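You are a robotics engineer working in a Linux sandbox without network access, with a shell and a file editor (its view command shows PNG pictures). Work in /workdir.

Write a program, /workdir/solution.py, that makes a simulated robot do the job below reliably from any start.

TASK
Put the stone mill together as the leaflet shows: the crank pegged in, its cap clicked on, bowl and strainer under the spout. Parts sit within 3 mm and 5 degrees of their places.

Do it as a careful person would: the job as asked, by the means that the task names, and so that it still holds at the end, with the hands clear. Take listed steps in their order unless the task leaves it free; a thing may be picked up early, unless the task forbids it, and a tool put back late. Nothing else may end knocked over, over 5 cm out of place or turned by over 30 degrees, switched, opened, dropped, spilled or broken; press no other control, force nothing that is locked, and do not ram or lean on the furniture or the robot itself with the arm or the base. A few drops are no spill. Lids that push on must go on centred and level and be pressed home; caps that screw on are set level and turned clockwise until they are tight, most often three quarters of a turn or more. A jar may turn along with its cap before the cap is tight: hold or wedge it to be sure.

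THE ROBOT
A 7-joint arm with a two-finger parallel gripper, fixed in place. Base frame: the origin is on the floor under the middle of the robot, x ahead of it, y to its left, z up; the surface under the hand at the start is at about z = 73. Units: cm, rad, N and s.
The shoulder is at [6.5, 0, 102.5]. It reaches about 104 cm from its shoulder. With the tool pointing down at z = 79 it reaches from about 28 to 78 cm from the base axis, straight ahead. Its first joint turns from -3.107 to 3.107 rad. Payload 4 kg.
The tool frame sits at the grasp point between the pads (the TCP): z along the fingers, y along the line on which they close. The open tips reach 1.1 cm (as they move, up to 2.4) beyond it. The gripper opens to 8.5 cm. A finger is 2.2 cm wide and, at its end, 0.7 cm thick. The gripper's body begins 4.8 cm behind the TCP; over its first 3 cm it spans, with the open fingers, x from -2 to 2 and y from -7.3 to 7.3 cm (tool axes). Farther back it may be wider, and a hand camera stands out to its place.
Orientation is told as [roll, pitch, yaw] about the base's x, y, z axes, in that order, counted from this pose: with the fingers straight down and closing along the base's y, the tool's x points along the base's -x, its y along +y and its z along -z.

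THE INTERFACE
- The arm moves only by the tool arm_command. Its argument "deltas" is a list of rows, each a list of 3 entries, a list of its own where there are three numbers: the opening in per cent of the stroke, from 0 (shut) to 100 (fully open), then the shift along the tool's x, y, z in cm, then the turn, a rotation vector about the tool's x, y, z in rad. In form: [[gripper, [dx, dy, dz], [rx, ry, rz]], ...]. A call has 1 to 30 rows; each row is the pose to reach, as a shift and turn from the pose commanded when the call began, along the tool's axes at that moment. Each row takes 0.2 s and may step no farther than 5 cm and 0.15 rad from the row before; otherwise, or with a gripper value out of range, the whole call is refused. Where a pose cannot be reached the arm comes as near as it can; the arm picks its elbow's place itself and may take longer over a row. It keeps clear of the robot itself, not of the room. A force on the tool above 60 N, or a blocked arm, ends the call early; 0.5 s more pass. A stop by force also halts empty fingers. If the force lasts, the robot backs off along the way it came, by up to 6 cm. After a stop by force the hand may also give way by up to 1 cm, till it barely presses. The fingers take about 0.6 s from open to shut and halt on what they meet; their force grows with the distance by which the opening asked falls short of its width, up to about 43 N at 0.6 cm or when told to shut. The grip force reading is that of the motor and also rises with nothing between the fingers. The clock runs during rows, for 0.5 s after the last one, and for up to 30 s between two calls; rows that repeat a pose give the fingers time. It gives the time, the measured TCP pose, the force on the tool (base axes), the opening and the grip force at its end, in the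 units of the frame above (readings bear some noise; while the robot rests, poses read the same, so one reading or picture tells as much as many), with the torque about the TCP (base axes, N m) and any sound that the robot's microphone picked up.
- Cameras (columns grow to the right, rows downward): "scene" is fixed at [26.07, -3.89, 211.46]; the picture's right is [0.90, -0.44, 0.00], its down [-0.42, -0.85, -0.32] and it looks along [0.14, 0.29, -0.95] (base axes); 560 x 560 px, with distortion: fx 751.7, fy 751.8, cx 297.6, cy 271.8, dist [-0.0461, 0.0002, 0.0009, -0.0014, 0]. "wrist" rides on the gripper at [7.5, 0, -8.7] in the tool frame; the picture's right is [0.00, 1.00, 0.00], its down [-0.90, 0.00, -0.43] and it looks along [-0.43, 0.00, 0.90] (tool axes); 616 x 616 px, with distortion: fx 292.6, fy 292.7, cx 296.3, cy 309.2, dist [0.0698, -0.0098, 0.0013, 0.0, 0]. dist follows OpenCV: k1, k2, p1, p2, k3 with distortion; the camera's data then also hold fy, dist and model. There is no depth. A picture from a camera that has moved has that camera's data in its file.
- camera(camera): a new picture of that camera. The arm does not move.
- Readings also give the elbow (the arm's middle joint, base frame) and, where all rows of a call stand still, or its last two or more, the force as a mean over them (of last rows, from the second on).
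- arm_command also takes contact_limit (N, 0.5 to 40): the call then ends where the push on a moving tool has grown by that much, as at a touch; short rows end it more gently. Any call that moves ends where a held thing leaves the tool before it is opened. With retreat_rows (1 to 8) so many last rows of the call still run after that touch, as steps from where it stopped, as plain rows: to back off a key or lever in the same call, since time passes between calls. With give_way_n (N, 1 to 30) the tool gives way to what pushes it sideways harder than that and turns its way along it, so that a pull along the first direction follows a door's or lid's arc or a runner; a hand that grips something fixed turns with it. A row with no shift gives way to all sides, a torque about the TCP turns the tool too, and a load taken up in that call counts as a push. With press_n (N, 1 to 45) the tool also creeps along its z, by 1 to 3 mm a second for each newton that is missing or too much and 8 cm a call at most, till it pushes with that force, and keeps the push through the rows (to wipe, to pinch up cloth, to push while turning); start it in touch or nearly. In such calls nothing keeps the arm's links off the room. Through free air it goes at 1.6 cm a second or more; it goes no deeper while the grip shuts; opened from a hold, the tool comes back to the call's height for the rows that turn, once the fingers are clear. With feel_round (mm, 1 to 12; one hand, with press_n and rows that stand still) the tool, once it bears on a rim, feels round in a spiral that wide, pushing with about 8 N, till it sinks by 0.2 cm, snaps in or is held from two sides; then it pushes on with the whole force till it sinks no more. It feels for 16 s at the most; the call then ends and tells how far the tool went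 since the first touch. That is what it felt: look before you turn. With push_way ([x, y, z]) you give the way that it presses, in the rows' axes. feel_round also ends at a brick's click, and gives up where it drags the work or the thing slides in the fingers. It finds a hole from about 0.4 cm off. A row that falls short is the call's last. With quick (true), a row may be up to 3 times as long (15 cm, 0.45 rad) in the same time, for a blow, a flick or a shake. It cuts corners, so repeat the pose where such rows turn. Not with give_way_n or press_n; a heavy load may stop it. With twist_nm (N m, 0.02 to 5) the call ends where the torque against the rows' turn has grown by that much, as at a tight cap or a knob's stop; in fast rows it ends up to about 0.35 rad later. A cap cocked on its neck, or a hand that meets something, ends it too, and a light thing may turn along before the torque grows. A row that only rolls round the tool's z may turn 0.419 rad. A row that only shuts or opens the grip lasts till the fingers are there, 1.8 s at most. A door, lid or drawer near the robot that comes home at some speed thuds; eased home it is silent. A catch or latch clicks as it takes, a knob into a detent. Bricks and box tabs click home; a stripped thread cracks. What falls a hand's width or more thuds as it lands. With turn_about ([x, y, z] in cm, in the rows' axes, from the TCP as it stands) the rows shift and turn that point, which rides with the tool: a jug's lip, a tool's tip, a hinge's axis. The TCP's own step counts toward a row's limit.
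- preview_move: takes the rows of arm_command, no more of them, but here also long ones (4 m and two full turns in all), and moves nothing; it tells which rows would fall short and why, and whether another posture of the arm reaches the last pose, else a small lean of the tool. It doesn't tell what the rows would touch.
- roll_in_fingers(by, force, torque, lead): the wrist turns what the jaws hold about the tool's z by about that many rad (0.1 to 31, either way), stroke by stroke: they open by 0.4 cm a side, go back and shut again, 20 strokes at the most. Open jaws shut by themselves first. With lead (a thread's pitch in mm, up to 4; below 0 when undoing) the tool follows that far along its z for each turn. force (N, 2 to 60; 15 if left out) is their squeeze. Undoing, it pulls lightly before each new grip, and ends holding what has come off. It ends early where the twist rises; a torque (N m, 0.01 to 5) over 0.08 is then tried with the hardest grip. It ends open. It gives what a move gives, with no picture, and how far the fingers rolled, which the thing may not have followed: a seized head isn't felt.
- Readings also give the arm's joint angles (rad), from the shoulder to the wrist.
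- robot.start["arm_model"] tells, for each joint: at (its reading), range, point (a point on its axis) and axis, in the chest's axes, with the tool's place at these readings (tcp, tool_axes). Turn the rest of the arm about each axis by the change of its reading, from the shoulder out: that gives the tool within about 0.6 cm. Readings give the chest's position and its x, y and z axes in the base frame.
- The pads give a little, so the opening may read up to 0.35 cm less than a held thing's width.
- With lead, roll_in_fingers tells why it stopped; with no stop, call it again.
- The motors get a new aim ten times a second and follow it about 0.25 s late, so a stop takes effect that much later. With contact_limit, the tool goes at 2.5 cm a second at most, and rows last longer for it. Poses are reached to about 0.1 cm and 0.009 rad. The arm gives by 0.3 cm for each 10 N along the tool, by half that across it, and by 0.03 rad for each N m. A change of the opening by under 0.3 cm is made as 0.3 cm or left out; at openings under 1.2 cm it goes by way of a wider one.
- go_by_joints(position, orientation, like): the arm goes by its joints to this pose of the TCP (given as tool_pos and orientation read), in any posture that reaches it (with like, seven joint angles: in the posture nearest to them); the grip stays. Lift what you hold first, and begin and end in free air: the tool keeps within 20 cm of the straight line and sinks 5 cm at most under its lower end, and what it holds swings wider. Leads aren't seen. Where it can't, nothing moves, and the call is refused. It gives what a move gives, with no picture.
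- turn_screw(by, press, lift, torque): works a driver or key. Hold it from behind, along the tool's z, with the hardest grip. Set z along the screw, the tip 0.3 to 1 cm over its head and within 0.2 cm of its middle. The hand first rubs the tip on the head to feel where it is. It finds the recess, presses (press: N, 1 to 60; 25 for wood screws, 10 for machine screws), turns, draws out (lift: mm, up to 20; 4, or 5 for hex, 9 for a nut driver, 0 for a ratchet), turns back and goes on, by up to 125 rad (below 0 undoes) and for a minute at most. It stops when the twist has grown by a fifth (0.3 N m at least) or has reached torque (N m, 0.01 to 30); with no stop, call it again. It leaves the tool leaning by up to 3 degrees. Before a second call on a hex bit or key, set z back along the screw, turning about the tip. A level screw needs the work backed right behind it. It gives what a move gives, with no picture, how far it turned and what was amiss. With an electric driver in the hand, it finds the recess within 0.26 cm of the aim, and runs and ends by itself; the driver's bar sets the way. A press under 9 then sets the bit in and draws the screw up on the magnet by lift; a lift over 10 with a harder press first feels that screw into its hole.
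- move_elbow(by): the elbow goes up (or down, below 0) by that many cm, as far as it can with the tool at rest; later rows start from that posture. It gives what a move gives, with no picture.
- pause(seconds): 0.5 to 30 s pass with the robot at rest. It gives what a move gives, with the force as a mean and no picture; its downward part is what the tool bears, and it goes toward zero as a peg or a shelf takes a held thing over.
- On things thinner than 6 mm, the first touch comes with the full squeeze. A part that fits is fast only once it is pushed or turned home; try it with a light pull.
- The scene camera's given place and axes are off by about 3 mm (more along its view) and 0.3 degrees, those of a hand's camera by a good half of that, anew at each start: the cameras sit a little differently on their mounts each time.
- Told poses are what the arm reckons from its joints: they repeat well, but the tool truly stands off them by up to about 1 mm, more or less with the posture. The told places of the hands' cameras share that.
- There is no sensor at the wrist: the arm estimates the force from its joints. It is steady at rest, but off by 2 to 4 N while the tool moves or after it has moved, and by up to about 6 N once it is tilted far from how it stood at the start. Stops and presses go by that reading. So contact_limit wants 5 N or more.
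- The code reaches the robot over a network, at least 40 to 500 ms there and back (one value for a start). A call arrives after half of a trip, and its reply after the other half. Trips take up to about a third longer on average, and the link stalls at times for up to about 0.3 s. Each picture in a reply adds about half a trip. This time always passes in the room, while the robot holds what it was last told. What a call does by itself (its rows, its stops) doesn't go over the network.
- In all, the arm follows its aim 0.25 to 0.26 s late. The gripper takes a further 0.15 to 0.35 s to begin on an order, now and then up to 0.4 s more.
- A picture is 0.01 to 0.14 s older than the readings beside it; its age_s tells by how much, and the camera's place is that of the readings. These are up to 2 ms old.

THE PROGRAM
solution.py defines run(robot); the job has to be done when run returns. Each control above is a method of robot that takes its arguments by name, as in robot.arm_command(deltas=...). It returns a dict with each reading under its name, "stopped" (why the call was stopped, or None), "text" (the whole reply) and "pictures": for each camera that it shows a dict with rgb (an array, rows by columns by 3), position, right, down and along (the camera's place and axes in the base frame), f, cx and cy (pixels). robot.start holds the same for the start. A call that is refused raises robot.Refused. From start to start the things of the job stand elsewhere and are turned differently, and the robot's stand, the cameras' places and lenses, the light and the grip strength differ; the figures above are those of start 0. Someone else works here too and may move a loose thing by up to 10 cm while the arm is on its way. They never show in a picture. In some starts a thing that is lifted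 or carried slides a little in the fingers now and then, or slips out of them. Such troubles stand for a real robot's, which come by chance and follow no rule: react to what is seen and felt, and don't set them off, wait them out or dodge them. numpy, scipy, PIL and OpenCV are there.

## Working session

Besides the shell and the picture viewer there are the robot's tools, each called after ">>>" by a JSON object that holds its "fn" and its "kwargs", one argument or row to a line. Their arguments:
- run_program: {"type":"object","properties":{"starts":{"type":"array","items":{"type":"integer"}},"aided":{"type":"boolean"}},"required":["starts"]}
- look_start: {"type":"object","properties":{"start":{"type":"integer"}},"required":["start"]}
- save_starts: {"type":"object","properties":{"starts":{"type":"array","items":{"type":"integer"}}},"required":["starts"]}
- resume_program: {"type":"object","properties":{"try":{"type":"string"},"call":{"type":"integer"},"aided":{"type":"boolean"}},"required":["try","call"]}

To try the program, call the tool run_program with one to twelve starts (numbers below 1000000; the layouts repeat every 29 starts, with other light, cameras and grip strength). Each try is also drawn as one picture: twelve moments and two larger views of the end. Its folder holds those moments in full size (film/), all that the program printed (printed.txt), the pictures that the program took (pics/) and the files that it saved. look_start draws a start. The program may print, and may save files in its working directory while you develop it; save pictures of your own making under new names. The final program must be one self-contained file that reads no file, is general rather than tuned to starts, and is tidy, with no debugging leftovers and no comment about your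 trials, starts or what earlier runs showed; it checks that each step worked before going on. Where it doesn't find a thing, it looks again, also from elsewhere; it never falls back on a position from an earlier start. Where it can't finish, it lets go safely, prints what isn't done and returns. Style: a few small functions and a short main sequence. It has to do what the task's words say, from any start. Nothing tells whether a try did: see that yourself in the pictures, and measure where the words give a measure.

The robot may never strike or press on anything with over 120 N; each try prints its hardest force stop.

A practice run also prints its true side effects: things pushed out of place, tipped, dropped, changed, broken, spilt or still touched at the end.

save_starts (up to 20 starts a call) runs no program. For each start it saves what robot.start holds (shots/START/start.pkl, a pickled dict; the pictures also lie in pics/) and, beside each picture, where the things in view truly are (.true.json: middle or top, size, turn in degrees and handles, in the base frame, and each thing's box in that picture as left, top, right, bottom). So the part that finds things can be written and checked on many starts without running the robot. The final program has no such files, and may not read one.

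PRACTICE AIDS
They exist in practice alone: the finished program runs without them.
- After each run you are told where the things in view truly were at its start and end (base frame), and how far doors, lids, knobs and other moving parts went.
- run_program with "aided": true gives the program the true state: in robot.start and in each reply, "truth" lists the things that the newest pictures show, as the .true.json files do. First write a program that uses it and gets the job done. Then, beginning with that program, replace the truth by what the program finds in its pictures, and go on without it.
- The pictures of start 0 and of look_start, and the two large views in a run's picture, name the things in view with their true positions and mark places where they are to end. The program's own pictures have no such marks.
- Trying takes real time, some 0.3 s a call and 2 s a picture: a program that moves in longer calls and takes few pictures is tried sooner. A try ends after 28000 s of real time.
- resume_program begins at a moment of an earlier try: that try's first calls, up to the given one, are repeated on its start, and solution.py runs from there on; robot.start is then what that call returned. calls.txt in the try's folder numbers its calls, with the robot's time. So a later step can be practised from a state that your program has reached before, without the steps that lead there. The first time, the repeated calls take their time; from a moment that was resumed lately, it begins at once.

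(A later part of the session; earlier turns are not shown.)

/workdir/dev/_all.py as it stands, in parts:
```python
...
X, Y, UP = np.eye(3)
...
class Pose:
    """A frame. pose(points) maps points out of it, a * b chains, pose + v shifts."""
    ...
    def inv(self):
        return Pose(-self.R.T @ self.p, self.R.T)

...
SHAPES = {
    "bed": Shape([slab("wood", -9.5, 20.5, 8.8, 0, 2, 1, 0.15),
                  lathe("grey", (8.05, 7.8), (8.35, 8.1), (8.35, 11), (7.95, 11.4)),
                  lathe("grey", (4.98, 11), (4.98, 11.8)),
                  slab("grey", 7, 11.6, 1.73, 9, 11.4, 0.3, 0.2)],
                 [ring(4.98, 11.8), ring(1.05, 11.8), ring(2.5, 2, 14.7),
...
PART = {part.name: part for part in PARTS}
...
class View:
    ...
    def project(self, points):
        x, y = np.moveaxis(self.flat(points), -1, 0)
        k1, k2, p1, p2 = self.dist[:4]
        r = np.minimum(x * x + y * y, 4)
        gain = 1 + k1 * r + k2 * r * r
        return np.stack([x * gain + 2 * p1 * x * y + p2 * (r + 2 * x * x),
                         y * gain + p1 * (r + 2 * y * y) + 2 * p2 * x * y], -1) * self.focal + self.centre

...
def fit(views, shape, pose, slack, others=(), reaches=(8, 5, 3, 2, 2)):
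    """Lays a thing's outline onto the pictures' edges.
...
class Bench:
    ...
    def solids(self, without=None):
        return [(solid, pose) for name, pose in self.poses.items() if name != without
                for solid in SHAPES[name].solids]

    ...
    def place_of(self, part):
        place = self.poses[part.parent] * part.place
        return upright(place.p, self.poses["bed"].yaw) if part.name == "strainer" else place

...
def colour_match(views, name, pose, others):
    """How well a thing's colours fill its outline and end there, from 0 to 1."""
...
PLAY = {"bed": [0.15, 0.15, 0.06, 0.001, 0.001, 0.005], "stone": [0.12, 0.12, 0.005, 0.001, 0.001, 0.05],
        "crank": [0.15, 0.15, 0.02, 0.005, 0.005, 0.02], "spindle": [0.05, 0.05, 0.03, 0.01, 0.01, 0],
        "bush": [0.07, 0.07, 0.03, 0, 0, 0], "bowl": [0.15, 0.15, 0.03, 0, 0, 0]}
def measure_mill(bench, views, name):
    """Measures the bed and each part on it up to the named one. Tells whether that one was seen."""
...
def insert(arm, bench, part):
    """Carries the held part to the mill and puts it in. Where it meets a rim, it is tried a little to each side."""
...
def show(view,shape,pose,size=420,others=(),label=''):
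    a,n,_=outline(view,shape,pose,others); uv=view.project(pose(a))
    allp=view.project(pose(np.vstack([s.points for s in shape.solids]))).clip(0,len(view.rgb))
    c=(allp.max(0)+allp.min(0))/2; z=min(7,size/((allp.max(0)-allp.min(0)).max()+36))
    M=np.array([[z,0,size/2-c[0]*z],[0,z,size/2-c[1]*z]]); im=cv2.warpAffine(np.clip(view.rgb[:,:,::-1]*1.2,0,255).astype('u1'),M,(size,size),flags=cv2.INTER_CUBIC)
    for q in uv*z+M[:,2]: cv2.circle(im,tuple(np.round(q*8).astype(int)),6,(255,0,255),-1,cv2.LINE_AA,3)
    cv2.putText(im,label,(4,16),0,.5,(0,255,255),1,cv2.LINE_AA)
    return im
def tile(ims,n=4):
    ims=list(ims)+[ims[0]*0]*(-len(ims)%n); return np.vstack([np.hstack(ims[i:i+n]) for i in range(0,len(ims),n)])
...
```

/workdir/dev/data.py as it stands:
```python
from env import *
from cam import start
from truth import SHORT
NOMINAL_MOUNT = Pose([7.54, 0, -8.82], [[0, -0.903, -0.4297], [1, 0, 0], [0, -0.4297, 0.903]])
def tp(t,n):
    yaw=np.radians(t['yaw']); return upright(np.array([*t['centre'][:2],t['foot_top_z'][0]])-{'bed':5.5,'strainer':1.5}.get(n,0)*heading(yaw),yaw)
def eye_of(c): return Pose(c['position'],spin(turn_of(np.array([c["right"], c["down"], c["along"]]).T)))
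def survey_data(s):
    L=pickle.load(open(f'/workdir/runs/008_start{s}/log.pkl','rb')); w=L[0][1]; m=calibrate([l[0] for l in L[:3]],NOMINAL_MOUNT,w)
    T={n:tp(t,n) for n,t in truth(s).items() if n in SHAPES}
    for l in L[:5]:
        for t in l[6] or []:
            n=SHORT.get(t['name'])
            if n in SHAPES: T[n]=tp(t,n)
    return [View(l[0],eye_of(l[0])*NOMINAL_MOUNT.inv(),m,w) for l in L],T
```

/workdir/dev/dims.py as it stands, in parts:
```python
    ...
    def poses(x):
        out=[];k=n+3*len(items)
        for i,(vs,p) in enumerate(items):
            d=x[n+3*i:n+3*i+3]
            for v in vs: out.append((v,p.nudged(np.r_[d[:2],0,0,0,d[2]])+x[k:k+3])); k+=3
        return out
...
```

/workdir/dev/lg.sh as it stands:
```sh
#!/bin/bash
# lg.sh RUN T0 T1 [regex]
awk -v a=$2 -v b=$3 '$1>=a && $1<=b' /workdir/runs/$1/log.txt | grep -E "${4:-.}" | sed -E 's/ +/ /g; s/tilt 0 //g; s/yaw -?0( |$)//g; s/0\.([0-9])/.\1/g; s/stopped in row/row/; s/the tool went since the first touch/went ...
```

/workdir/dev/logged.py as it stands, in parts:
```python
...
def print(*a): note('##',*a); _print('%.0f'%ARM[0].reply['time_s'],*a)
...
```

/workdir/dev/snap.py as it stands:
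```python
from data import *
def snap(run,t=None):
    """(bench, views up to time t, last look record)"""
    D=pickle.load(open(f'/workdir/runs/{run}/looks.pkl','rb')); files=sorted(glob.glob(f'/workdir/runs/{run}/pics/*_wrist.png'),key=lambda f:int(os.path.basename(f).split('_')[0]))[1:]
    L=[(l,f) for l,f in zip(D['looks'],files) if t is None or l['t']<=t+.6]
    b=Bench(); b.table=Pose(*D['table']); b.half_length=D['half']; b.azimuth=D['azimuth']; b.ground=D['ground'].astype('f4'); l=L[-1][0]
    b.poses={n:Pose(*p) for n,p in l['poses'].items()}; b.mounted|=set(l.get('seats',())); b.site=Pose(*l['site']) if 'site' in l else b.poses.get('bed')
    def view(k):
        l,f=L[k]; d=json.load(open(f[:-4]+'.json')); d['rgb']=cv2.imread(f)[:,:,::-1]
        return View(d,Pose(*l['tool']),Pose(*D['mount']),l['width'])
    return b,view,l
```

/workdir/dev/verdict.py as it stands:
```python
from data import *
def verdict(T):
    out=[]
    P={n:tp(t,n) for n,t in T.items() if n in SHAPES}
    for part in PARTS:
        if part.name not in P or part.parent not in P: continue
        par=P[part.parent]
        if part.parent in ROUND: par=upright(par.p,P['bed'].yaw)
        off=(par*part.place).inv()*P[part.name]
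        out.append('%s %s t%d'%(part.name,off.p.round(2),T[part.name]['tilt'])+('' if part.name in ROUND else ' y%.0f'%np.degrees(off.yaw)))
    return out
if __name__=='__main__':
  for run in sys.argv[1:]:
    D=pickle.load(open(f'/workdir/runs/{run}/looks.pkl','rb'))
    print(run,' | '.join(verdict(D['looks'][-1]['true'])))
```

```bash
cd /workdir && W=230 dev/lg.sh 021_start58 0 600 | head -150
```

```text
 26 plan bush .05 lean 0 target None q [ 1.29 .28 .27 1.6 -.12 .83 .1 ]
 49 hover bush (42.55 16.11 73.01 yaw -15.0 tilt .6) .92 moved .05 err [-.04 0. .01] tilt 0
 54 took bush w 1.93 short .02
 61 held bush s.89 slid [-.01 .02 -.02] [-.1 .6 0. ] misfit [3.3 .12 .01] err [ .09 -.06 .02] tilt 2
 61 mill bed s.84 err [.04 .01 .02] yaw -1 | bed s.84 err [.05 .01 .02] yaw -1
 64 held bush s.89 slid [ 0. 0. -.01] [-0. .5 0. ] misfit [1.84 .05 .01] err [ .07 -.06 -.04] tilt 2
 64 mill bed s.77 err [ .06 -.01 -.01] yaw -1
 70 ! ['row 15: contact'] F [-.7 -1. 1.7] z 87.3 w 1.93
 70 held bush s.87 slid [ 0. -0. 0.] [0. .2 0. ] misfit [.02 .03 .01] err [ .09 -.06 .01] tilt 1
 70 pushed bush True left .02 F [-.7 -1. 1.7]
 75 in_place bush .76 misfit [-.18 .13 0. ] err [ .02 -.13 -.18] bed s.83 err [ .01 .01 -0. ] yaw -1
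 75 plan pin .01 lean 0 target None q [ .97 .8 .31 1.08 -.24 1.32 .09]
 80 hover pin (19.82 47.38 73.36 yaw 7.9 tilt .2) .61 moved .03 err [ .03 -.02 -.04] tilt 0
 87 took pin w 1.00 short .01
 93 held pin s.91 slid [-.11 -0. -.05] [ 0. -.1 0. ] misfit [4.26 .01 .01] err [ .02 -.01 .07] tilt 0
 93 mill bed s.85 err [ .02 .02 -0. ] yaw -1 | bed s.85 err [-0. -0. .01] yaw -1 | bush s.68 err [ .06 -.05 .01] tilt 0
 96 held pin s.91 slid [-.01 -0. .01] [ .1 .4 -0. ] misfit [2.65 .08 .01] err [.03 0. .06] tilt 0
 96 mill bed s.82 err [0. 0. .01] yaw -1 | bush s1.00 err [ .06 -.06 .02] tilt 0
 103 held pin s.95 slid [0. .01 .02] [-0. .5 -0. ] misfit [-.01 .09 .01] err [.03 .04 .01] tilt 0
 103 pushed pin True left .01 F [-2.3 -1.6 3.2]
 108 in_place pin .90 misfit [.05 .04 0. ] err [.02 .04 .08] bed s.86 err [.01 .02 .02] yaw -1 | bush s.96 err [.09 .08 .03] tilt 0
 108 plan stone 2.89 lean 15 target [-6.03 -6.69 -0. ] q [ .99 .78 .32 1.09 -.23 1.31 .12]
 113 hover stone (38.39 63.58 72.97 yaw 175.4 tilt .2) .94 moved .15 err [-.02 -.03 -.03] 
 124 plan stone .78 lean 0 target None q [ 1.29 .98 .3 1.22 -.27 .73 -.12]
 134 ! ['out of reach, approached as far as the arm can: row 1'] F [-1.1 .2 0. ] z 82.5 w 8.53
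 134 elbow [ 1.45 1.06 .83 1.07 -.74 1.28 -2.36] [ 1.24 .97 .3 1.05 -.27 1.15 -2.61] [.03 .02 .02]
 134 hover stone (32.50 56.89 73.02 yaw 176.0 tilt .2) .99 moved .20 err [-0. -.02 .02] 
 141 took stone w 7.16 short .15
 153 held stone s.83 slid [-.02 .01 -.01] [ .4 -.2 -0. ] misfit [4.99 .05 .02] err [ .06 -0. .01] 
 153 mill bed s.85 err [.03 .01 .01] yaw -1 | bed s.83 err [.03 0. .01] yaw -1
 155 held stone s.85 slid [-0. -0. 0.] [ .1 -0. .1] misfit [3.53 .02 0. ] err [ .09 -.01 .04] tilt 1 
 155 mill bed s.83 err [ .02 -0. .01] yaw -1
 164 ! ['row 26: contact'] F [-.9 -.9 -7.1] z 89.6 w 7.16
 164 held stone s.82 slid [-.06 -.01 .05] [ .2 -.3 .1] misfit [-.02 .07 .01] err [ .02 -.08 -.01] yaw -1
 164 pushed stone True left .03 F [-.9 -.9 -7.1]
 164 steered [0. .07 0. ] true [.03 .11] y0 pin t0 bed s.69 err [ .05 .01 -.01] yaw -1 | stone s.75 err [ .01 -.08 -.01] yaw -1
 170 in_place stone .87 misfit [-.06 .1 .02] err [-.08 -.04 -.05] yaw -1 bed s.86 err [-.01 -.02 0. ] yaw -1
 170 plan crank .69 lean 0 target None q [ .78 .77 -.19 1.05 .14 1.33 -.24]
 178 hover crank (23.51 26.63 73.03 yaw 156.1 tilt .3) .87 moved .09 err [ .02 -.07 0. ] 
 185 took crank w 2.60 short -.02
 197 held crank s.87 slid [ .13 -.01 -.04] [ 0. .3 -.1] misfit [4.42 .1 .01] err [ .03 -.02 .08] tilt 1 
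 197 mill bed s.95 err [-.03 -.03 .01] yaw -1 | bed s.96 err [-.03 -.02 .01] yaw -1 | stone s.94 err [-0. -.04 .01] 
 200 held crank s.83 slid [-0. 0. -0.] [-0. 0. 0.] misfit [3.21 .01 .01] err [-0. -.04 .05] tilt 1 
 200 mill bed s.99 err [-.06 -.03 .04] yaw -1 | stone s.93 err [-.04 -.05 .05] 
 211 held crank s.77 slid [-.01 0. 0. ] [-0. .1 .1] misfit [-.14 .09 .01] err [ 0. -.03 .02] tilt 1 
 211 pushed crank True left -.18 F [-8.8 8.4 .1]
 217 in_place crank .84 misfit [-.16 .06 .01] err [ .06 -.15 .2 ] tilt 1 bed s.99 err [-.05 -.05 .07] yaw -1 | stone s.53 err [-.01 .02 .07] 
 217 plan peg .01 lean 0 target None q [ 1.04 .79 .19 .99 -.15 1.37 -1.74]
 224 hover peg (17.91 34.25 73.02 yaw 74.8 tilt .2) 1.00 moved .08 err [ .02 -.04 .06] tilt 0
 230 took peg w 1.59 short -.05
 237 held peg s.97 slid [ .03 -.04 .02] [ .4 .3 -0. ] misfit [5.09 .15 .01] err [-.03 -.09 -.07] tilt 2
 237 mill bed s.88 err [-.04 -.02 .01] yaw -1 | bed s.89 err [-.05 -.02 .01] yaw -1 | stone s.90 err [-.01 0. .01] 
 240 held peg s.95 slid [ .01 -.01 -.01] [ .2 .5 -0. ] misfit [3.43 .06 .01] err [-.02 -0. -.02] tilt 1
 240 mill bed s.84 err [ .01 -.01 .02] yaw -1 | stone s.88 err [ .03 -.01 .03] yaw 1
 249 held peg s.92 slid [-.02 .03 .01] [-0. -.1 0. ] misfit [-.05 .08 0. ] err [ .05 -.07 -.08] tilt 1
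 249 pushed peg True left -.04 F [-4.3 -1. 4. ]
 254 in_place peg 1.00 misfit [-.08 .06 0. ] err [ .02 -.09 -.11] bed s.88 err [ 0. -.02 .03] yaw -1 | stone s.90 err [ .02 -.01 .03] yaw 1
 254 plan spindle .01 lean 0 target None q [ .79 .78 -.28 .94 .21 1.45 -0. ]
 259 hover spindle (26.15 41.72 73.59 yaw 65.5 tilt .1) .93 moved .11 err [ .06 -.07 -.06] tilt 0
 266 took spindle w 1.20 short .05
 271 held spindle s.78 slid [-.09 -.02 -.04] [-.2 -.3 -0. ] misfit [3.97 .04 .01] err [-.02 -.04 .05] tilt 0
 271 mill bed s.78 err [ .02 -.1 -.04] yaw -1 | bed s.78 err [ .03 -.09 -.05] yaw -1 | stone s.88 err [ .03 -.05 -.04] | crank s.87 err [ 0. -.04 .1 ] tilt 1 
 274 held spindle s.71 slid [-.01 -.01 .02] [-0. .2 0. ] misfit [2.33 .04 0. ] err [-.03 0. .01] tilt 0
 274 mill bed s.79 err [ .03 -.1 -.05] yaw -1 | stone s.87 err [ .04 -.05 -.04] | crank s.96 err [-.01 -.02 .1 ] tilt 1 
 280 ! ['row 9: contact'] F [-1.4 -1.8 2. ] z 95.6 w 1.20
 282 held spindle s.97 slid [-.06 -.01 .01] [-0. -.9 0. ] misfit [1.51 .11 .01] err [ 0. -.04 -.01] tilt 1
 282 pushed spindle False left 1.53 F [-1.8 -.2 11.5]
 284 held spindle s.85 slid [.03 .01 .02] [-0. 1.1 -0. ] misfit [2.44 .18 .01] err [-.01 -.08 .01] tilt 0
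 284 mill bed s.79 err [ .03 -.12 -.04] yaw -1 | stone s.88 err [ .02 -.06 -.04] | crank s.96 err [ 0. -.02 .11] tilt 1 yaw -1
 292 held spindle s.77 slid [-.01 .01 .01] [ .1 .2 -0. ] misfit [-.15 .06 0. ] err [-.04 -.01 -.07] tilt 0
 292 pushed spindle True left -.14 F [-1.7 .1 5.1]
 297 in_place spindle .88 misfit [-.13 .04 .01] err [ .06 -0. -.03] tilt 1 bed s.79 err [ .04 -.11 -.03] yaw -1 | stone s.88 err [ .05 -.06 -.02] | crank s1.00 err [ .06 -.05 .12] tilt 1 
 297 plan grip .11 lean 0 target None q [ .89 .81 -.28 .84 .2 1.51 -.04]
 304 hover grip (38.70 19.55 72.99 yaw 37.7 tilt .2) .95 moved .10 err [-.01 -.05 -.01] tilt 0
 310 took grip w 2.60 short -.03
 318 held grip s.92 slid [-.06 .01 -.05] [ 0. -.2 0. ] misfit [7.88 .1 .01] err [-.01 -0. .08] tilt 1
 318 mill bed s.83 err [-.06 -.01 0. ] yaw -1 | bed s.84 err [-.06 -.01 0. ] yaw -1 | stone s.80 err [-.03 -.01 .01] | crank s1.00 err [ .03 -.06 .15] tilt 1 yaw 1 | spindle s.89 err [ .07 -.03 .13] tilt 1
 321 held grip s.91 slid [ 0. -0. -0.] [ 0. -0. 0.] misfit [6.3 .03 0. ] err [ .06 -.1 .02] tilt 1
 321 mill bed s.83 err [-.05 -.02 0. ] yaw -1 | stone s.85 err [-.04 -.01 .01] | crank s1.00 err [ .04 -.07 .15] tilt 1 yaw 1 | spindle s.83 err [ .08 -.06 .13] tilt 1
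 334 held grip s.91 slid [ .01 -0. .01] [0. 0. 0.] misfit [-.09 .13 0. ] err [ .1 -.03 .04] tilt 1
 334 pushed grip True left -.08 F [-.4 .8 2.6]
 339 in_place grip .99 misfit [-.03 .03 0. ] err [.02 0. .1 ] tilt 1 bed s.80 err [-.04 0. .01] yaw -1 | stone s.89 err [-.02 -0. .02] | crank s1.00 err [ .05 -.05 .16] tilt 1 | spindle s.76 err [.1 .01 .14] tilt 1
 339 plan cap .57 lean 0 target None q [ .99 .8 -.03 .84 .03 1.51 -.97]
 346 hover cap (47.17 23.16 72.97 yaw 32.6 tilt .5) 1.00 moved .06 err [-.03 -.03 .02] tilt 0
 353 took cap w 2.16 short .01
 360 held cap s.67 slid [-.06 0. .01] [ 0. -.1 0. ] misfit [2.83 .16 .01] err [ .02 -.11 .01] tilt 0
 360 mill bed s.82 err [ .06 -.11 -.05] yaw -1 | bed s.80 err [ .05 -.11 -.05] yaw -1 | stone s.92 err [ .04 -.06 -.04] | crank s1.00 err [ .04 -.03 .1 ] tilt 1 | spindle s.88 err [ .05 -.01 .08] tilt 1
 362 held cap s.64 slid [ 0. 0. -0.] [ 0. 0. -0.] misfit [1.24 .05 0. ] err [ .07 -.12 .02] tilt 1
 362 mill bed s.80 err [ .04 -.13 -.06] yaw -1 | stone s.87 err [ .04 -.06 -.06] | crank s1.00 err [ .03 -.05 .09] tilt 1 | spindle s.00 err [ .1 -.06 .06] tilt 1
 364 held cap s.64 slid [-0. -0. 0.] [0. 0. 0.] misfit [1.33 .09 0. ] err [-.02 -.04 -.01] tilt 0
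 364 mill bed s.79 err [ .03 -.12 -.05] yaw -1 | stone s.85 err [ .02 -.05 -.05] | crank s1.00 err [ .02 -.04 .1 ] tilt 1 | spindle s.00 err [ .09 -.05 .07] tilt 1
 370 ! ['heard: snap', 'row 11: contact'] F [-1.5 -1.2 .6] z 97.1 w 2.16
 370 held cap s.61 slid [ .01 0. -.01] [ 0. 0. -0.] misfit [-.01 .03 0. ] err [ .02 -.05 -.04] tilt 0
 370 pushed cap True left -.02 F [-1.5 -1.2 .6]
 370 clicked True
 376 in_place cap .62 misfit [.12 .17 0. ] err [ .05 -.01 .1 ] tilt 1 bed s.83 err [ 0. -.1 -.04] yaw -1 | stone s.89 err [ 0. -.03 -.03] | crank s.93 err [.03 .02 .11] tilt 1 | spindle s.00 err [-0. -.08 .08] tilt 1
 376 plan stone .00 lean 0 target None q [ .9 .81 -.28 .74 .2 1.61 .06]
 380 plan stone .00 lean 0 target None q [ .68 .75 -.2 1.07 .14 1.33 -.14]
 386 took stone w 1.80 short .10
 396 steered [0. .01 .01] true [-.03 .04] y-1 pin t0 bed s.79 err [-.02 .02 .01] yaw -1 | stone s.92 err [-.01 .03 .01] | bed s.80 err [ .02 -.01 .01] yaw -1 | stone s.85 err [ .06 -.06 .01] yaw 1 | bed s.78 err [ .02 .01 -.01] ya
 400 plan stone .00 lean 0 target None q [ .68 .75 -.19 1.04 .13 1.36 -.15]
 402 steered [0. .01 0. ] true [-.03 .04] y-1 pin t0 bed s.84 err [ .01 -0. -.01] yaw -1 | stone s.89 err [ .03 -.01 -0. ] 
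 402 plan hopper .02 lean 1 target None q [ .68 .75 -.19 1.07 .14 1.33 -.14]
 409 hover hopper (1.41 43.05 73.03 yaw 89.8 tilt .2) .83 moved .04 err [ .02 -.05 .03] tilt 0
 416 took hopper w 5.36 short .01
 424 held hopper s.61 slid [-.06 0. .08] [-.4 -.2 0. ] misfit [3.05 .15 0. ] err [-.01 -.01 -.06] tilt 0
 424 mill bed s.80 err [-.02 -0. -.01] yaw -1 | bed s.80 err [-.02 -0. -.01] yaw -1 | stone s.81 err [ 0. -.01 -.01] 
 426 held hopper s.64 slid [-0. 0. -0.] [-.2 0. 0. ] misfit [1.76 .03 0. ] err [ .04 -.05 -.05] tilt 0
 426 mill bed s.78 err [-.01 .01 .01] yaw -1 | stone s.80 err [.01 0. .01] 
 433 held hopper s.56 slid [-.01 0. .01] [-.2 -.2 -0. ] misfit [-.03 .09 .01] err [-0. -.03 -.02] tilt 0
 433 pushed hopper True left -.03 F [-.7 .3 3.4]
 439 in_place hopper .88 misfit [-.04 .08 0. ] err [-.01 -.01 -.03] bed s.89 err [-.04 0. 0. ] yaw -1 | stone s.79 err [-.02 0. .01] 
 439 plan bowl .62 lean 9 target None q [ .7 .73 -.2 .98 .13 1.43 -.15]
 446 hover bowl (69.19 14.62 73.03 yaw -57.8 tilt .5) .96 moved .16 err [-.01 -.1 .03] tilt 0
 452 took bowl w .56 short .10
 459 held bowl s.75 slid [.06 .08 .09] [-.4 -.3 .1] misfit [2.47 4.01 .01] err [ .04 .05 -.09] tilt 1
 459 mill bed s.64 err [ .09 -.08 -0. ] | bed s.67 err [ .09 -.08 -0. ] 
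 462 held bowl s.90 slid [ .02 .02 -.02] [-.1 0. 0. ] misfit [1.05 2.5 .01] err [ .09 .03 -.01] tilt 1
 462 mill bed s.72 err [-.02 .04 -.06] 
 467 ! ['row 9: contact'] F [-.8 .4 .6] z 79.3 w .56
 467 held bowl s.94 slid [ .02 .02 -.04] [ .2 -0. 0. ] misfit [.05 .04 .01] err [ .13 -.03 .03] tilt 0
 467 pushed bowl True left -.03 F [-.8 .4 .6]
 472 in_place bowl .94 misfit [.01 .11 0. ] err [ .12 -.04 .08] bed s.69 err [ .07 -.05 .02] yaw -1
 472 plan strainer .33 lean 0 target None q [ .29 .87 -.28 1.24 .04 1.05 -.02]
 477 hover strainer (53.22 11.22 73.00 yaw -148.4 tilt .1) .94 moved .13 err [.05 .04 .08] 
 483 took strainer w 1.59 short .03
 492 ! ['out of reach, approached as far as the arm can: row 1'] F [-.2 -1.6 0. ] z 85.0 w 1.59
 492 elbow [ .16 .97 -.62 1.1 .55 1.21 1.52] [ .35 .9 -.17 1.11 .15 1.14 1.75] [-.01 .01 -.01]
 492 held strainer s.95 slid [-.09 .01 -.02] [-0. .2 -.1] misfit [4.09 4.29 .01] err [.02 .01 .03] 
 492 mill bed s1.00 err [.04 .01 0. ] | bed s1.00 err [ .04 .01 -0. ] | bowl s1.00 err [ .07 -.01 .05] tilt 0
 495 held strainer s.94 slid [-.01 0. -.01] [ .1 .2 -.1] misfit [2.63 2.45 .01] err [.03 .07 .04] 
 495 mill bed s1.00 err [-.03 -.06 -.02] | bowl s1.00 err [ .01 -.05 .03] tilt 0
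 503 ! ['row 20: contact'] F [-.8 -.1 1.1] z 8.9 w 1.59
 503 held strainer s.93 slid [.01 .01 0. ] [ .1 -.2 0. ] misfit [.1 .03 .01] err [.01 .03 0. ] 
 503 pushed strainer True left .09 F [-.8 -.1 1.1]
 508 in_place strainer .96 misfit [.11 .06 .01] err [ .01 -.01 .12] bed s.75 err [ .01 -.01 -.01] | bowl s.00 err [ .09 -.1 .04] tilt 0
 508 ## The mill is put together.
 508 cpu 7.08
```

```bash
cd /workdir && W=230 dev/lg.sh 021_start62 300 430 | head -60; echo; W=230 dev/lg.sh 021_start64 165 320
```

```text
 303 hover grip (45.12 14.26 73.00 yaw 13.0 tilt .3) .63 moved .18 err [ .01 -.23 -0. ] tilt 0
 310 took grip w 2.59 short .05
 318 held grip s.87 slid [-.05 -.01 -.03] [ 0. -0. -0.] misfit [7.89 .2 0. ] err [ .08 -.11 .08] tilt 1
 318 mill bed s.80 err [ .29 -.16 -.02] | bed s.81 err [ .28 -.15 -.02] | stone s.78 err [ .23 -.22 -.03] yaw -1 | crank s.99 err [ .12 -.13 .12] tilt 1 yaw 1 | spindle s.77 err [ .1 -.16 .09] tilt 1
 321 held grip s.85 slid [ 0. -0. -0.] [0. 0. 0.] misfit [6.36 .04 0. ] err [ .04 -.13 .05] tilt 0
 321 mill bed s.80 err [ .28 -.13 -.02] | stone s.66 err [ .21 -.18 -.03] yaw -1 | crank s1.00 err [ .1 -.1 .12] tilt 1 | spindle s.75 err [ .1 -.13 .09] tilt 1
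 335 held grip s.68 slid [.01 0. .01] [-0. -.1 0. ] misfit [-.02 .09 0. ] err [ .07 -.06 .07] tilt 0
 335 pushed grip True left -.02 F [2.3 .9 2.9]
 340 in_place grip .98 misfit [0. .09 0. ] err [ .13 -.09 .1 ] tilt 1 bed s.79 err [ .26 -.14 -0. ] | stone s.85 err [ .17 -.17 -.01] | crank s.95 err [ .1 -.1 .13] tilt 1 yaw 1 | spindle s1.00 err [ .07 -.04 .1 ] tilt 1
 340 plan cap .58 lean 0 target None q [ .85 .81 -.14 .82 .1 1.5 .67]
 346 hover cap (38.77 18.73 72.96 yaw 24.4 tilt .5) 1.00 moved .17 err [-.02 -.16 .01] tilt 0
 352 took cap w 2.16 short .04
 359 held cap s.88 slid [-.05 -0. .02] [ 0. -.3 -0. ] misfit [2.67 .15 .01] err [-.03 -.2 -.08] tilt 1
 359 mill bed s.85 err [ .21 -.2 .05] | bed s.85 err [ .2 -.2 .05] | stone s.84 err [ .14 -.25 .04] | crank s.97 err [ .09 -.18 .18] tilt 1 yaw 1 | spindle s.00 err [ .11 -.2 .16] tilt 1
 362 held cap s.86 slid [ .01 -0. -0. ] [ 0. -.2 0. ] misfit [1.32 .06 0. ] err [-.03 -.23 -.03] tilt 1
 362 mill bed s.84 err [ .18 -.18 .05] | stone s.89 err [ .12 -.23 .04] | crank s.98 err [ .07 -.15 .18] tilt 1 | spindle s.00 err [ .1 -.17 .16] tilt 1
 368 ! ['row 10: contact'] F [-1.1 2.9 1.1] z 97.7 w 2.16
 371 held cap s.83 slid [-0. -0. -.03] [ 0. -.2 0. ] misfit [.21 .16 .01] err [ .08 -.22 -.03] tilt 2
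 371 pushed cap True left .19 F [-1.1 1.2 12.3]
 377 clicked False
 381 ! ['heard: thud'] F [-.7 .5 -1.6] z 10.3 w 3.60
 383 in_place cap .09 misfit [.15 .24 0. ] err [-33.43 -24.42 21.31] tilt 90 bed s.87 err [ .21 -.2 .06] | stone s.84 err [ .12 -.17 .05] | crank s.98 err [ .16 -.14 .19] tilt 1 | spindle s.00 err [ .17 -.18 .17] tilt 1
 383 ## cap: it is not in its place
 397 detect cap (65.81 47.27 75.00 yaw .1 tilt .1) .14 err [-11.89 -25.53 1.65] tilt 90
 397 in_place cap .10 misfit [-.04 .32 0. ] err [-33.46 -24.52 21.14] tilt 90 bed s.80 err [ .15 -.19 .08] | stone s.75 err [ .12 -.12 .07] yaw -1 | crank s.83 err [ .1 -.15 .21] tilt 1 yaw 1 | spindle s.00 err [ .09 -.2 .19] tilt
 422 detect cap (42.04 28.14 73.03 yaw -.1 tilt .2) .37 err [-35.66 -44.67 -.32] tilt 90
 422 in_place cap .10 misfit [-.04 .33 0. ] err [-33.45 -24.52 21.14] tilt 90 bed s.74 err [ .16 -.21 .08] | stone s.74 err [ .13 -.12 .07] yaw -1 | crank s.77 err [ .1 -.14 .2 ] tilt 1 | spindle s.15 err [ .1 -.2 .17] tilt 1
 422 ## cap: the fingers cannot get at it

 165 in_place stone .86 misfit [.02 .05 .02] err [ .09 .06 -.01] bed s.88 err [ .08 .17 -.03] 
 165 plan crank 2.40 lean 20 target None q [ .7 .83 .22 .93 -.16 1.4 .26]
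 170 hover crank (45.94 43.35 72.94 yaw 45.9 tilt .2) .83 moved .14 err [ .04 .05 -.08] 
 176 took crank w 2.59 short .06
 188 ! ['out of reach, approached as far as the arm can: row 1'] F [-1.6 -.2 -1.6] z 9.0 w 2.59
 188 elbow [ 1.31 .98 .83 1.02 -.32 1.33 -1.49] [ 1.06 .89 .17 1.01 .22 1.31 -1.8 ] [.02 0. .04]
 188 held crank s.84 slid [-.14 -0. -.04] [ .1 1.5 -.3] misfit [4.7 .21 .03] err [ .1 -.07 -.08] 
 188 mill bed s.97 err [.07 .02 .01] | bed s.95 err [.07 .02 .02] | stone s.94 err [ .09 -.08 .01] 
 191 held crank s.81 slid [-.01 0. .01] [ 0. .4 -0. ] misfit [3.21 .06 .01] err [.07 .05 .02] tilt 1 
 191 mill bed s.96 err [ .07 -.02 .03] | stone s.79 err [ .1 -.11 .02] 
 199 ! ['row 22: contact'] F [-2.6 2.5 -.5] z 9.0 w 2.59
 201 held crank s.86 slid [ .02 0. -.03] [0. .7 0. ] misfit [.21 .06 .01] err [ .1 -.01 .02] tilt 2 
 201 pushed crank True left .21 F [-8.3 7.8 -.1]
 206 in_place crank .72 misfit [.24 .01 0. ] err [ .16 -.11 .18] tilt 2 bed s.82 err [ .06 -.04 .04] | stone s.86 err [ .09 -.03 .04] 
 206 plan peg .01 lean 0 target None q [ .96 .82 .16 .98 .21 1.38 -1.67]
 214 hover peg (35.92 45.79 72.97 yaw 62.5 tilt .1) .96 moved .16 err [.02 .08 .01] tilt 0
 220 took peg w 1.61 short .00
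 226 held peg s.92 slid [-.11 -.04 -.06] [ .4 -.8 0. ] misfit [4.97 .23 .02] err [ .14 .05 -0. ] tilt 2
 226 mill bed s.86 err [ .09 .17 -.01] | bed s.87 err [ .08 .17 -.03] | stone s.86 err [ .1 .1 -.03] 
 228 held peg s.91 slid [ .01 -.01 -.01] [.2 .3 0. ] misfit [3.43 .01 0. ] err [.17 .1 .04] tilt 1
 228 mill bed s.87 err [ .1 .15 -.04] | stone s.84 err [ .11 .07 -.04] 
 235 ! ['row 17: contact'] F [-1.6 -.3 -.4] z 94.5 w 1.61
 238 held peg s.86 slid [-.04 .02 -.02] [-.1 -.2 -0. ] misfit [1.72 .28 .01] err [.19 .15 .02] tilt 5
 238 pushed peg False left 1.70 F [-3.1 -.9 11.8]
 240 held peg s.94 slid [ .01 .01 -.01] [-.1 1.6 -0. ] misfit [3.32 .22 .01] err [.13 .04 .03] tilt 1
 240 mill bed s.86 err [ .08 .14 -.02] | stone s.85 err [ .08 .07 -.02] yaw 1
 242 held peg s.97 slid [-.01 0. .03] [-.1 .4 -0. ] misfit [3.36 .04 .01] err [ .11 .09 -.02] tilt 0
 242 mill bed s.85 err [ .07 .14 -.03] | stone s.87 err [ .08 .06 -.03] yaw 1
 249 ! ['row 17: contact'] F [-.2 -1.2 .5] z 94.5 w 1.61
 251 held peg s.88 slid [-.02 0. .02] [-0. -.1 -0. ] misfit [1.61 .17 .01] err [ .09 .09 -.08] tilt 2
 251 pushed peg False left 1.63 F [-2.1 -1.3 12.3]
 254 held peg s.92 slid [ .02 .01 -.01] [-.1 2. 0. ] misfit [3.37 .16 .03] err [ .08 -0. -.02] tilt 3
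 254 mill bed s.86 err [ .08 .15 -.04] | stone s.88 err [ .07 .06 -.04] 
 256 held peg s.97 slid [0. 0. .01] [-.1 1.4 0. ] misfit [3.37 .06 .02] err [ .1 .08 -.03] tilt 1
 256 mill bed s.83 err [ .09 .17 -.04] | stone s.85 err [ .08 .09 -.04] 
 261 ! ['row 9: contact'] F [-.5 -1.4 -.2] z 95.7 w 1.57
 263 held peg s.92 slid [-.06 .01 .04] [-.1 -1.7 0. ] misfit [2.84 .28 .02] err [ .03 .02 -.16] tilt 2
 263 pushed peg False left 2.88 F [ .1 -1.8 11.2]
 265 held peg s.92 slid [ .02 -0. -.01] [-0. 1.5 0. ] misfit [3.32 .14 .01] err [ .05 -.03 -.08] tilt 1
 265 mill bed s.85 err [ .09 .12 -.04] | stone s.87 err [ .09 .04 -.04] 
 270 ! ['row 10: contact'] F [-1. -.1 -1.1] z 95.5 w 1.57
 273 held peg s.96 slid [-.03 -.01 .02] [ .1 -.2 0. ] misfit [1.56 .11 .01] err [ .05 .06 -.15] tilt 4
 273 pushed peg False left 1.57 F [-4.5 -.1 11.9]
 276 held peg s1.00 slid [-.03 -.01 .02] [ .2 -1.1 -0. ] misfit [3.36 .31 .03] err [ 0. .04 -.15] tilt 3
 276 mill bed s.83 err [ .09 .16 -.04] | stone s.88 err [ .06 .04 -.04] 
 277 held peg s1.00 slid [-0. 0. 0.] [ .1 -.4 -0. ] misfit [3.42 .03 0. ] err [-.02 .03 -.18] tilt 1
 277 mill bed s.85 err [ .09 .15 -.04] | stone s.86 err [ .06 .02 -.04] 
 284 ! ['row 17: contact'] F [-.8 -.9 .5] z 94.4 w 1.57
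 287 held peg s1.00 slid [-.02 0. .01] [-0. -.2 -0. ] misfit [1.51 .16 .01] err [ .07 .1 -.19] tilt 4
 287 pushed peg False left 1.52 F [-2.7 -2.6 12.2]
 289 held peg s1.00 slid [-.02 .03 .01] [-.3 -1. -0. ] misfit [3.41 .11 .03] err [ .02 -.06 -.19] tilt 3
 289 mill bed s.86 err [ .09 .15 -.04] | stone s.87 err [ .06 .04 -.04] 
 296 ! ['row 17: contact'] F [-1.6 -.6 .5] z 94.4 w 1.57
 299 held peg s.96 slid [ 0. -.01 -0. ] [ 0. -0. 0.] misfit [1.5 .04 .01] err [ .01 .07 -.2 ] tilt 2
 299 pushed peg False left 1.50 F [-3.4 -.8 11.7]
 301 held peg s.98 slid [ .04 0. -.04] [ 0. 2.1 -0. ] misfit [3.38 .2 .02] err [-.01 -.02 -.12] tilt 1
 301 mill bed s.83 err [ .09 .17 -.04] | stone s.87 err [ .04 .06 -.04] 
 303 held peg s.98 slid [ .01 0. -.01] [ 0. .9 -0. ] misfit [3.39 .02 .02] err [ .03 0. -.11] tilt 0
 303 mill bed s.84 err [ .07 .14 -.04] | stone s.85 err [ .03 .03 -.04] 
 308 ! ['row 8: contact'] F [-1. 0. .5] z 95.6 w 1.57
 311 held peg s.99 slid [-.05 -0. .02] [-0. -2.1 -0. ] misfit [2.78 .4 .03] err [-.01 -.01 -.21] tilt 3
 311 pushed peg False left 2.80 F [-2. -.6 12.2]
 313 ## peg: it does not go in
 317 held peg s.88 slid [ .02 0. -.02] [-0. 1. -0.] misfit [-12.24 18.7 .01] err [ .02 -.02 -.14] tilt 0
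```

```bash
cd /workdir && awk '{print}' runs/021_start62/calls.txt | grep -E " 3(6[0-9]|7[0-9]|8[0-3])(\.| )" | cut -c1-260 | head -30; python3 dev/verdict.py 021_start58 021_start62 018_start31 018_start34 018_start38 019_start66 019_start68 2>&1 | cut -c1-700
```

```text
178 360.3 s camera
179 362.3 s arm_command
180 362.6 s camera
181 364.8 s arm_command
182 365.9 s arm_command
183 368.5 s arm_command
184 371.2 s arm_command
185 371.4 s camera
186 374.4 s arm_command
187 377.2 s arm_command
188 379.7 s arm_command
189 381.2 s arm_command
190 382.9 s arm_command
191 383.1 s camera
021_start58 bush [-0.03  0.04  0.  ] t0 | pin [0. 0. 0.] t0 | stone [-0.03  0.04  0.  ] t0 y-1 | crank [ 0.04  0.13 -0.27] t1 y-2 | peg [0.07 0.05 0.  ] t0 | spindle [-0.06 -0.02  0.1 ] t1 | grip [0.   0.   0.05] t1 | cap [-0.14 -0.01  0.1 ] t1 | hopper [0.07 0.03 0.  ] t0 | bowl [-0.12 -0.07 -0.05] t0 | strainer [ 0.06 -0.01  0.1 ] t0 y-1
021_start62 bush [0.12 0.05 0.  ] t0 | pin [0. 0. 0.] t0 | stone [ 0.2  -0.02  0.  ] t0 y1 | crank [ 0.    0.07 -0.27] t1 y-1 | peg [0.01 0.   0.  ] t0 | spindle [-0.04  0.02  0.1 ] t1 | grip [0.   0.   0.05] t1 | cap [  6.08  40.84 -21.7 ] t90 | hopper [-27.17 -23.62 -16.  ] t0 | bowl [18.43  5.29 -1.55] t0 | strainer [ -1.   -18.45  -2.2 ] t0 y-65
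018_start31 bush [-0.  0.  0.] t177 | pin [0.1 0.  0. ] t4 | stone [ 0.2  -0.09  0.  ] t0 y0 | crank [ 0.02 -0.02 -0.27] t1 y0 | peg [ 0.05 -0.06  0.  ] t0 | spindle [-0.1  -0.05  0.1 ] t1 | grip [0.1  0.   0.05] t1 | cap [-0.1 -0.   0.1] t1 | hopper [ 0.   -0.05  0.  ] t0 | bowl [-0.1  -0.04 -0.05] t0 | strainer [0.1  0.03 0.1 ] t0 y0
018_start34 bush [-0.09  0.02  0.  ] t3 | pin [-0.07 -0.07  0.  ] t3 | stone [-0.23 -0.13  0.  ] t0 y2 | crank [-0.07 -0.   -0.27] t1 y-0 | peg [0.01 0.   0.  ] t0 | spindle [-0.04 -0.07  0.1 ] t1 | grip [-0.07  0.07  0.05] t1 | cap [-0.14 -0.    0.1 ] t1 | hopper [-0.01 -0.    0.  ] t0 | bowl [-0.14  0.03 -0.05] t0 | strainer [-0.01 -0.02  0.1 ] t0 y-0
018_start38 bush [ 0.05 -0.02  0.  ] t0 | pin [0. 0. 0.] t1 | stone [-0.02 -0.09  0.  ] t0 y-2 | crank [ 0.    0.07 -0.27] t1 y-2 | peg [0.01 0.   0.  ] t0 | spindle [-0.05  0.11  0.1 ] t1 | grip [-0.07  0.07  0.05] t1 | cap [-0.14  0.    0.1 ] t1 | hopper [0.06 0.07 0.  ] t0 | bowl [ 0.    0.1  -0.05] t0 | strainer [-0.01  0.02  0.1 ] t0 y0
019_start66 bush [-0.  0.  0.] t0 | pin [0. 0. 0.] t1 | stone [-0.1  0.   0. ] t0 y1 | crank [ 0.02  0.   -0.27] t1 y0 | peg [0.05 0.   0.  ] t0 | spindle [0.  0.  0.1] t1 | grip [-0.1  -0.    0.05] t1 | cap [-0.1 -0.   0.1] t1 | hopper [0.1 0.  0. ] t0 | bowl [ 0.1   0.06 -0.05] t0 | strainer [-0.    0.03  0.1 ] t0 y0
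019_start68 bush [0.02 0.06 0.  ] t0 | pin [0. 0. 0.] t1 | stone [0.  0.2 0. ] t0 y-0 | crank [-0.03 -0.07 -0.27] t1 y-0 | peg [ 0.07 -0.01  0.  ] t0 | spindle [ 0.02 -0.03  0.1 ] t1 | grip [0.06 0.08 0.05] t1 | cap [-0.14 -0.01  0.1 ] t1 | hopper [-0.06 -0.08  0.  ] t0 | bowl [-0.1  -0.04 -0.05] t0 | strainer [0.06 0.02 0.1 ] t0 y-0
```

```bash
cd /workdir && ls runs/021_start62 runs/021_start62/film | head -50; cat dev/draw.py | head -40; cat runs/resume.py | head -40
```

```text
runs/021_start62:
calls.txt
dbg0.png
dbg1.png
dbg2.png
film
film.png
log.txt
looks.pkl
pics
printed.txt
solution.py

runs/021_start62/film:
00_0s.png
01_56s.png
02_95s.png
03_139s.png
04_208s.png
05_290s.png
06_365s.png
07_526s.png
08_731s.png
09_920s.png
10_1083s.png
11_1248s.png
def show(view,shape,pose,size=420,others=(),label=''):
    a,n,_=outline(view,shape,pose,others); uv=view.project(pose(a))
    allp=view.project(pose(np.vstack([s.points for s in shape.solids]))).clip(0,len(view.rgb))
    c=(allp.max(0)+allp.min(0))/2; z=min(7,size/((allp.max(0)-allp.min(0)).max()+36))
    M=np.array([[z,0,size/2-c[0]*z],[0,z,size/2-c[1]*z]]); im=cv2.warpAffine(np.clip(view.rgb[:,:,::-1]*1.2,0,255).astype('u1'),M,(size,size),flags=cv2.INTER_CUBIC)
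    for q in uv*z+M[:,2]: cv2.circle(im,tuple(np.round(q*8).astype(int)),6,(255,0,255),-1,cv2.LINE_AA,3)
    cv2.putText(im,label,(4,16),0,.5,(0,255,255),1,cv2.LINE_AA)
    return im
def tile(ims,n=4):
    ims=list(ims)+[ims[0]*0]*(-len(ims)%n); return np.vstack([np.hstack(ims[i:i+n]) for i in range(0,len(ims),n)])
Pose.__repr__=lambda s:'(%.2f %.2f %.2f yaw %.1f tilt %.1f)'%(*s.p,np.degrees(s.yaw),np.degrees(s.tilt))
np.set_printoptions(precision=2,suppress=True,linewidth=170)
def run(robot):
    print(robot.start['text'])
```

```bash
cd /workdir && cat > /tmp/v.py <<'EOF'
import sys; sys.path.insert(0,'/workdir/dev')
from snap import *
ims=[]
for run,ts in (('021_start62',(362.5,371.4)),('021_start58',(364,370))):
  for t in ts:
    b,view,l=snap(run,t); v=view(-1)
    im=v.rgb[:,:,::-1].astype('u1'); c=v.project(b.poses['cap'].p[None])[0].astype(int)
    crop=im[max(0,c[1]-110):c[1]+110,c[0]-110:c[0]+110]; ims.append(cv2.resize(crop,(440,440),interpolation=cv2.INTER_CUBIC))
cv2.imwrite('/tmp/v.png',np.hstack(ims))
EOF
cd dev && python3 /tmp/v.py
```

```text
(no output)
```

View /tmp/v.png

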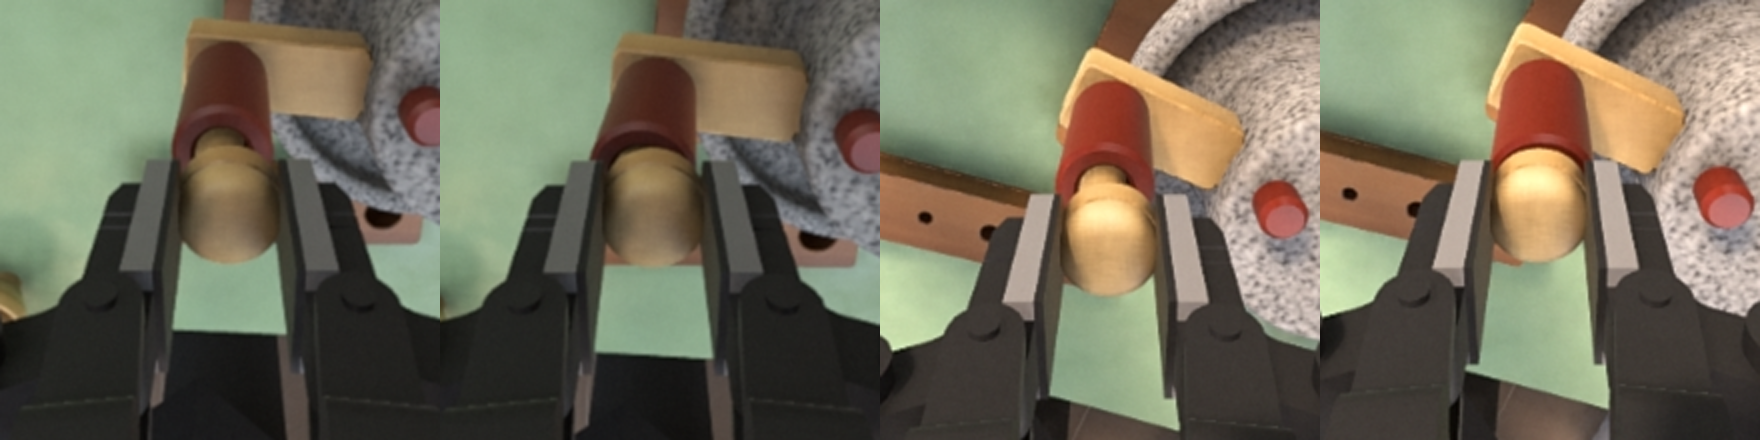

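```bash
cd /workdir && cat > /tmp/v.py <<'EOF'
import sys; sys.path.insert(0,'/workdir/dev')
from snap import *
ims=[]
for run,ts in (('021_start62',(340,359,362.5)),('021_start58',(339,360,364))):
  for t in ts:
    b,view,l=snap(run,t); v=view(-1)
    if l['held']: b.poses['cap']=v.tool*Pose(*l['held'])
    measure_mill(b,[v],'crank'); st=b.place_of(PART['spindle']); oth=b.solids(without='spindle')
    p,sup=fit([v],SHAPES['spindle'],st,PLAY['spindle'],oth)
    print(t,sup,colour_match([v],'spindle',p,oth),b.poses['crank'].inv()(p(UP*8)),b.poses['crank'].inv()(b.poses['grip'](UP*5)), b.poses['grip'].p[2]-p.p[2])
    ims.append(show(v,SHAPES['spindle'],p,420,oth))
cv2.imwrite('/tmp/v.png',tile(ims,3))
EOF
cd dev && python3 /tmp/v.py; grep -h -A3 -E "held cap" ../runs/01[89]_*/log.txt | grep -E "contact|snap|pushed cap" | cut -c1-150 | head -40
```

```text
340 1.0 1.0 [-3.15  0.03  8.09] [-2.96 -0.02  7.31] 2.2214494698050515
359 0.0 1.0 [-3.06 -0.01  8.1 ] [-3.06  0.02  7.35] 2.2460092544707635
362.5 0.0 0.0 [-3.   0.   8.1] [-2.92 -0.    7.35] 2.253899008451981
339 0.7647058823529411 1.0 [-3.1   0.07  8.1 ] [-2.99  0.11  7.26] 2.1557107601400247
360 1.0 1.0 [-3.08 -0.03  8.1 ] [-3.08  0.07  7.32] 2.218708868785015
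364 0.0 0.0 [-3.  -0.   8.1] [-2.99  0.    7.32] 2.2175829204860236
  441   pushed cap True left -0.06 F [-0.5  1.3  3.9]
  445     ! ['heard: snap'] F [-0.2  2.4 12.9] z 96.9 w 2.15
  701   pushed cap True left -0.06 F [ 1.3 -1.6  3.9]
  704     ! ['heard: snap'] F [ 1.4 -1.4 12. ] z 96.8 w 2.21
  390   pushed cap True left -0.01 F [0.1 0.8 6.3]
  393     ! ['heard: snap'] F [ 0.9  1.4 12.8] z 96.9 w 2.15
  363     ! ['heard: snap', 'stopped in row 10: contact'] F [-2.2  0.1  0.1] z 97.0 w 2.20
  363   pushed cap True left 0.14 F [-2.2  0.1  0.1]
  412   pushed cap True left 0.13 F [-2.3 -0.9  6.8]
  447   pushed cap True left 0.09 F [-2.4 -1.3  5. ]
  481   pushed cap True left 0.23 F [-0.3  0.8  6.4]
  514   pushed cap True left 0.14 F [-2.7 -1.1  4.9]
  904     ! ['heard: snap'] F [-2.1  2.2  4.8] z 96.9 w 2.16
  904   pushed cap True left -0.03 F [-2.1  2.2  4.8]
  956   pushed cap True left 0.06 F [-0.6  1.5  6.9]
 1008   pushed cap True left 0.04 F [-0.1  0.7  2.4]
 1060   pushed cap True left 0.08 F [0.5 0.2 5.5]
 1114     ! ['stopped in row 12: contact'] F [-0.1  0.4  2.4] z 97.1 w 2.20
 1114   pushed cap True left 0.04 F [-0.1  0.4  2.4]
 1175     ! ['stopped in row 9: contact'] F [0.9 1.7 2.5] z 75.9 w 2.16
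 1209     ! ['stopped in row 5: contact'] F [-2.2  0.9  2.3] z 76.5 w 2.16
 1286   pushed cap True left -0.33 F [-0.7  0.8  0.3]
 1444   pushed cap True left -0.23 F [-0.6  2.3  0.6]
 1556   pushed cap True left 0.17 F [-0.3  1.7  6.3]
  351     ! ['stopped in row 10: contact'] F [-2.5 -1.6  0. ] z 97.7 w 2.20
  357     ! ['the tool went since the first touch: [-0.23, 0.03, -0.42]', 'heard: snap', 'stopped in row 10: it sank and bears again, or is held from 
  358   pushed cap True left -0.00 F [-1.9  0.9  1.9]
  391   pushed cap True left 0.07 F [-2.3  1.4  5.2]
  440   pushed cap True left 0.09 F [-1.7  0.7  5.4]
  419     ! ['stopped in row 9: contact'] F [-0.8 -0.2  2.5] z 97.8 w 2.16
  435     ! ['the tool went since the first touch: [0.19, 0.26, -0.54]', 'heard: snap', 'stopped in row 10: it sank and bears again, or is held from t
  437   pushed cap True left 0.04 F [-0.4  1.3  3.7]
  471   pushed cap True left 0.04 F [-1.1 -0.6  4.4]
  506   pushed cap True left -0.03 F [ 1.7 -1.6  5.9]
  435     ! ['stopped in row 8: contact'] F [-0.3  0.6  0.6] z 97.7 w 2.17
  455   pushed cap True left 0.22 F [-1.6  1.3  2.8]
  458     ! ['heard: snap'] F [-0.7  2.9 12.9] z 96.7 w 2.20
  339     ! ['stopped in row 11: contact'] F [ 1.5 -0.1  1.1] z 97.1 w 2.15
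  339   pushed cap True left 0.22 F [ 1.5 -0.1  1.1]
  342     ! ['heard: snap'] F [-0.3  0.5 13.1] z 96.7 w 2.15
```

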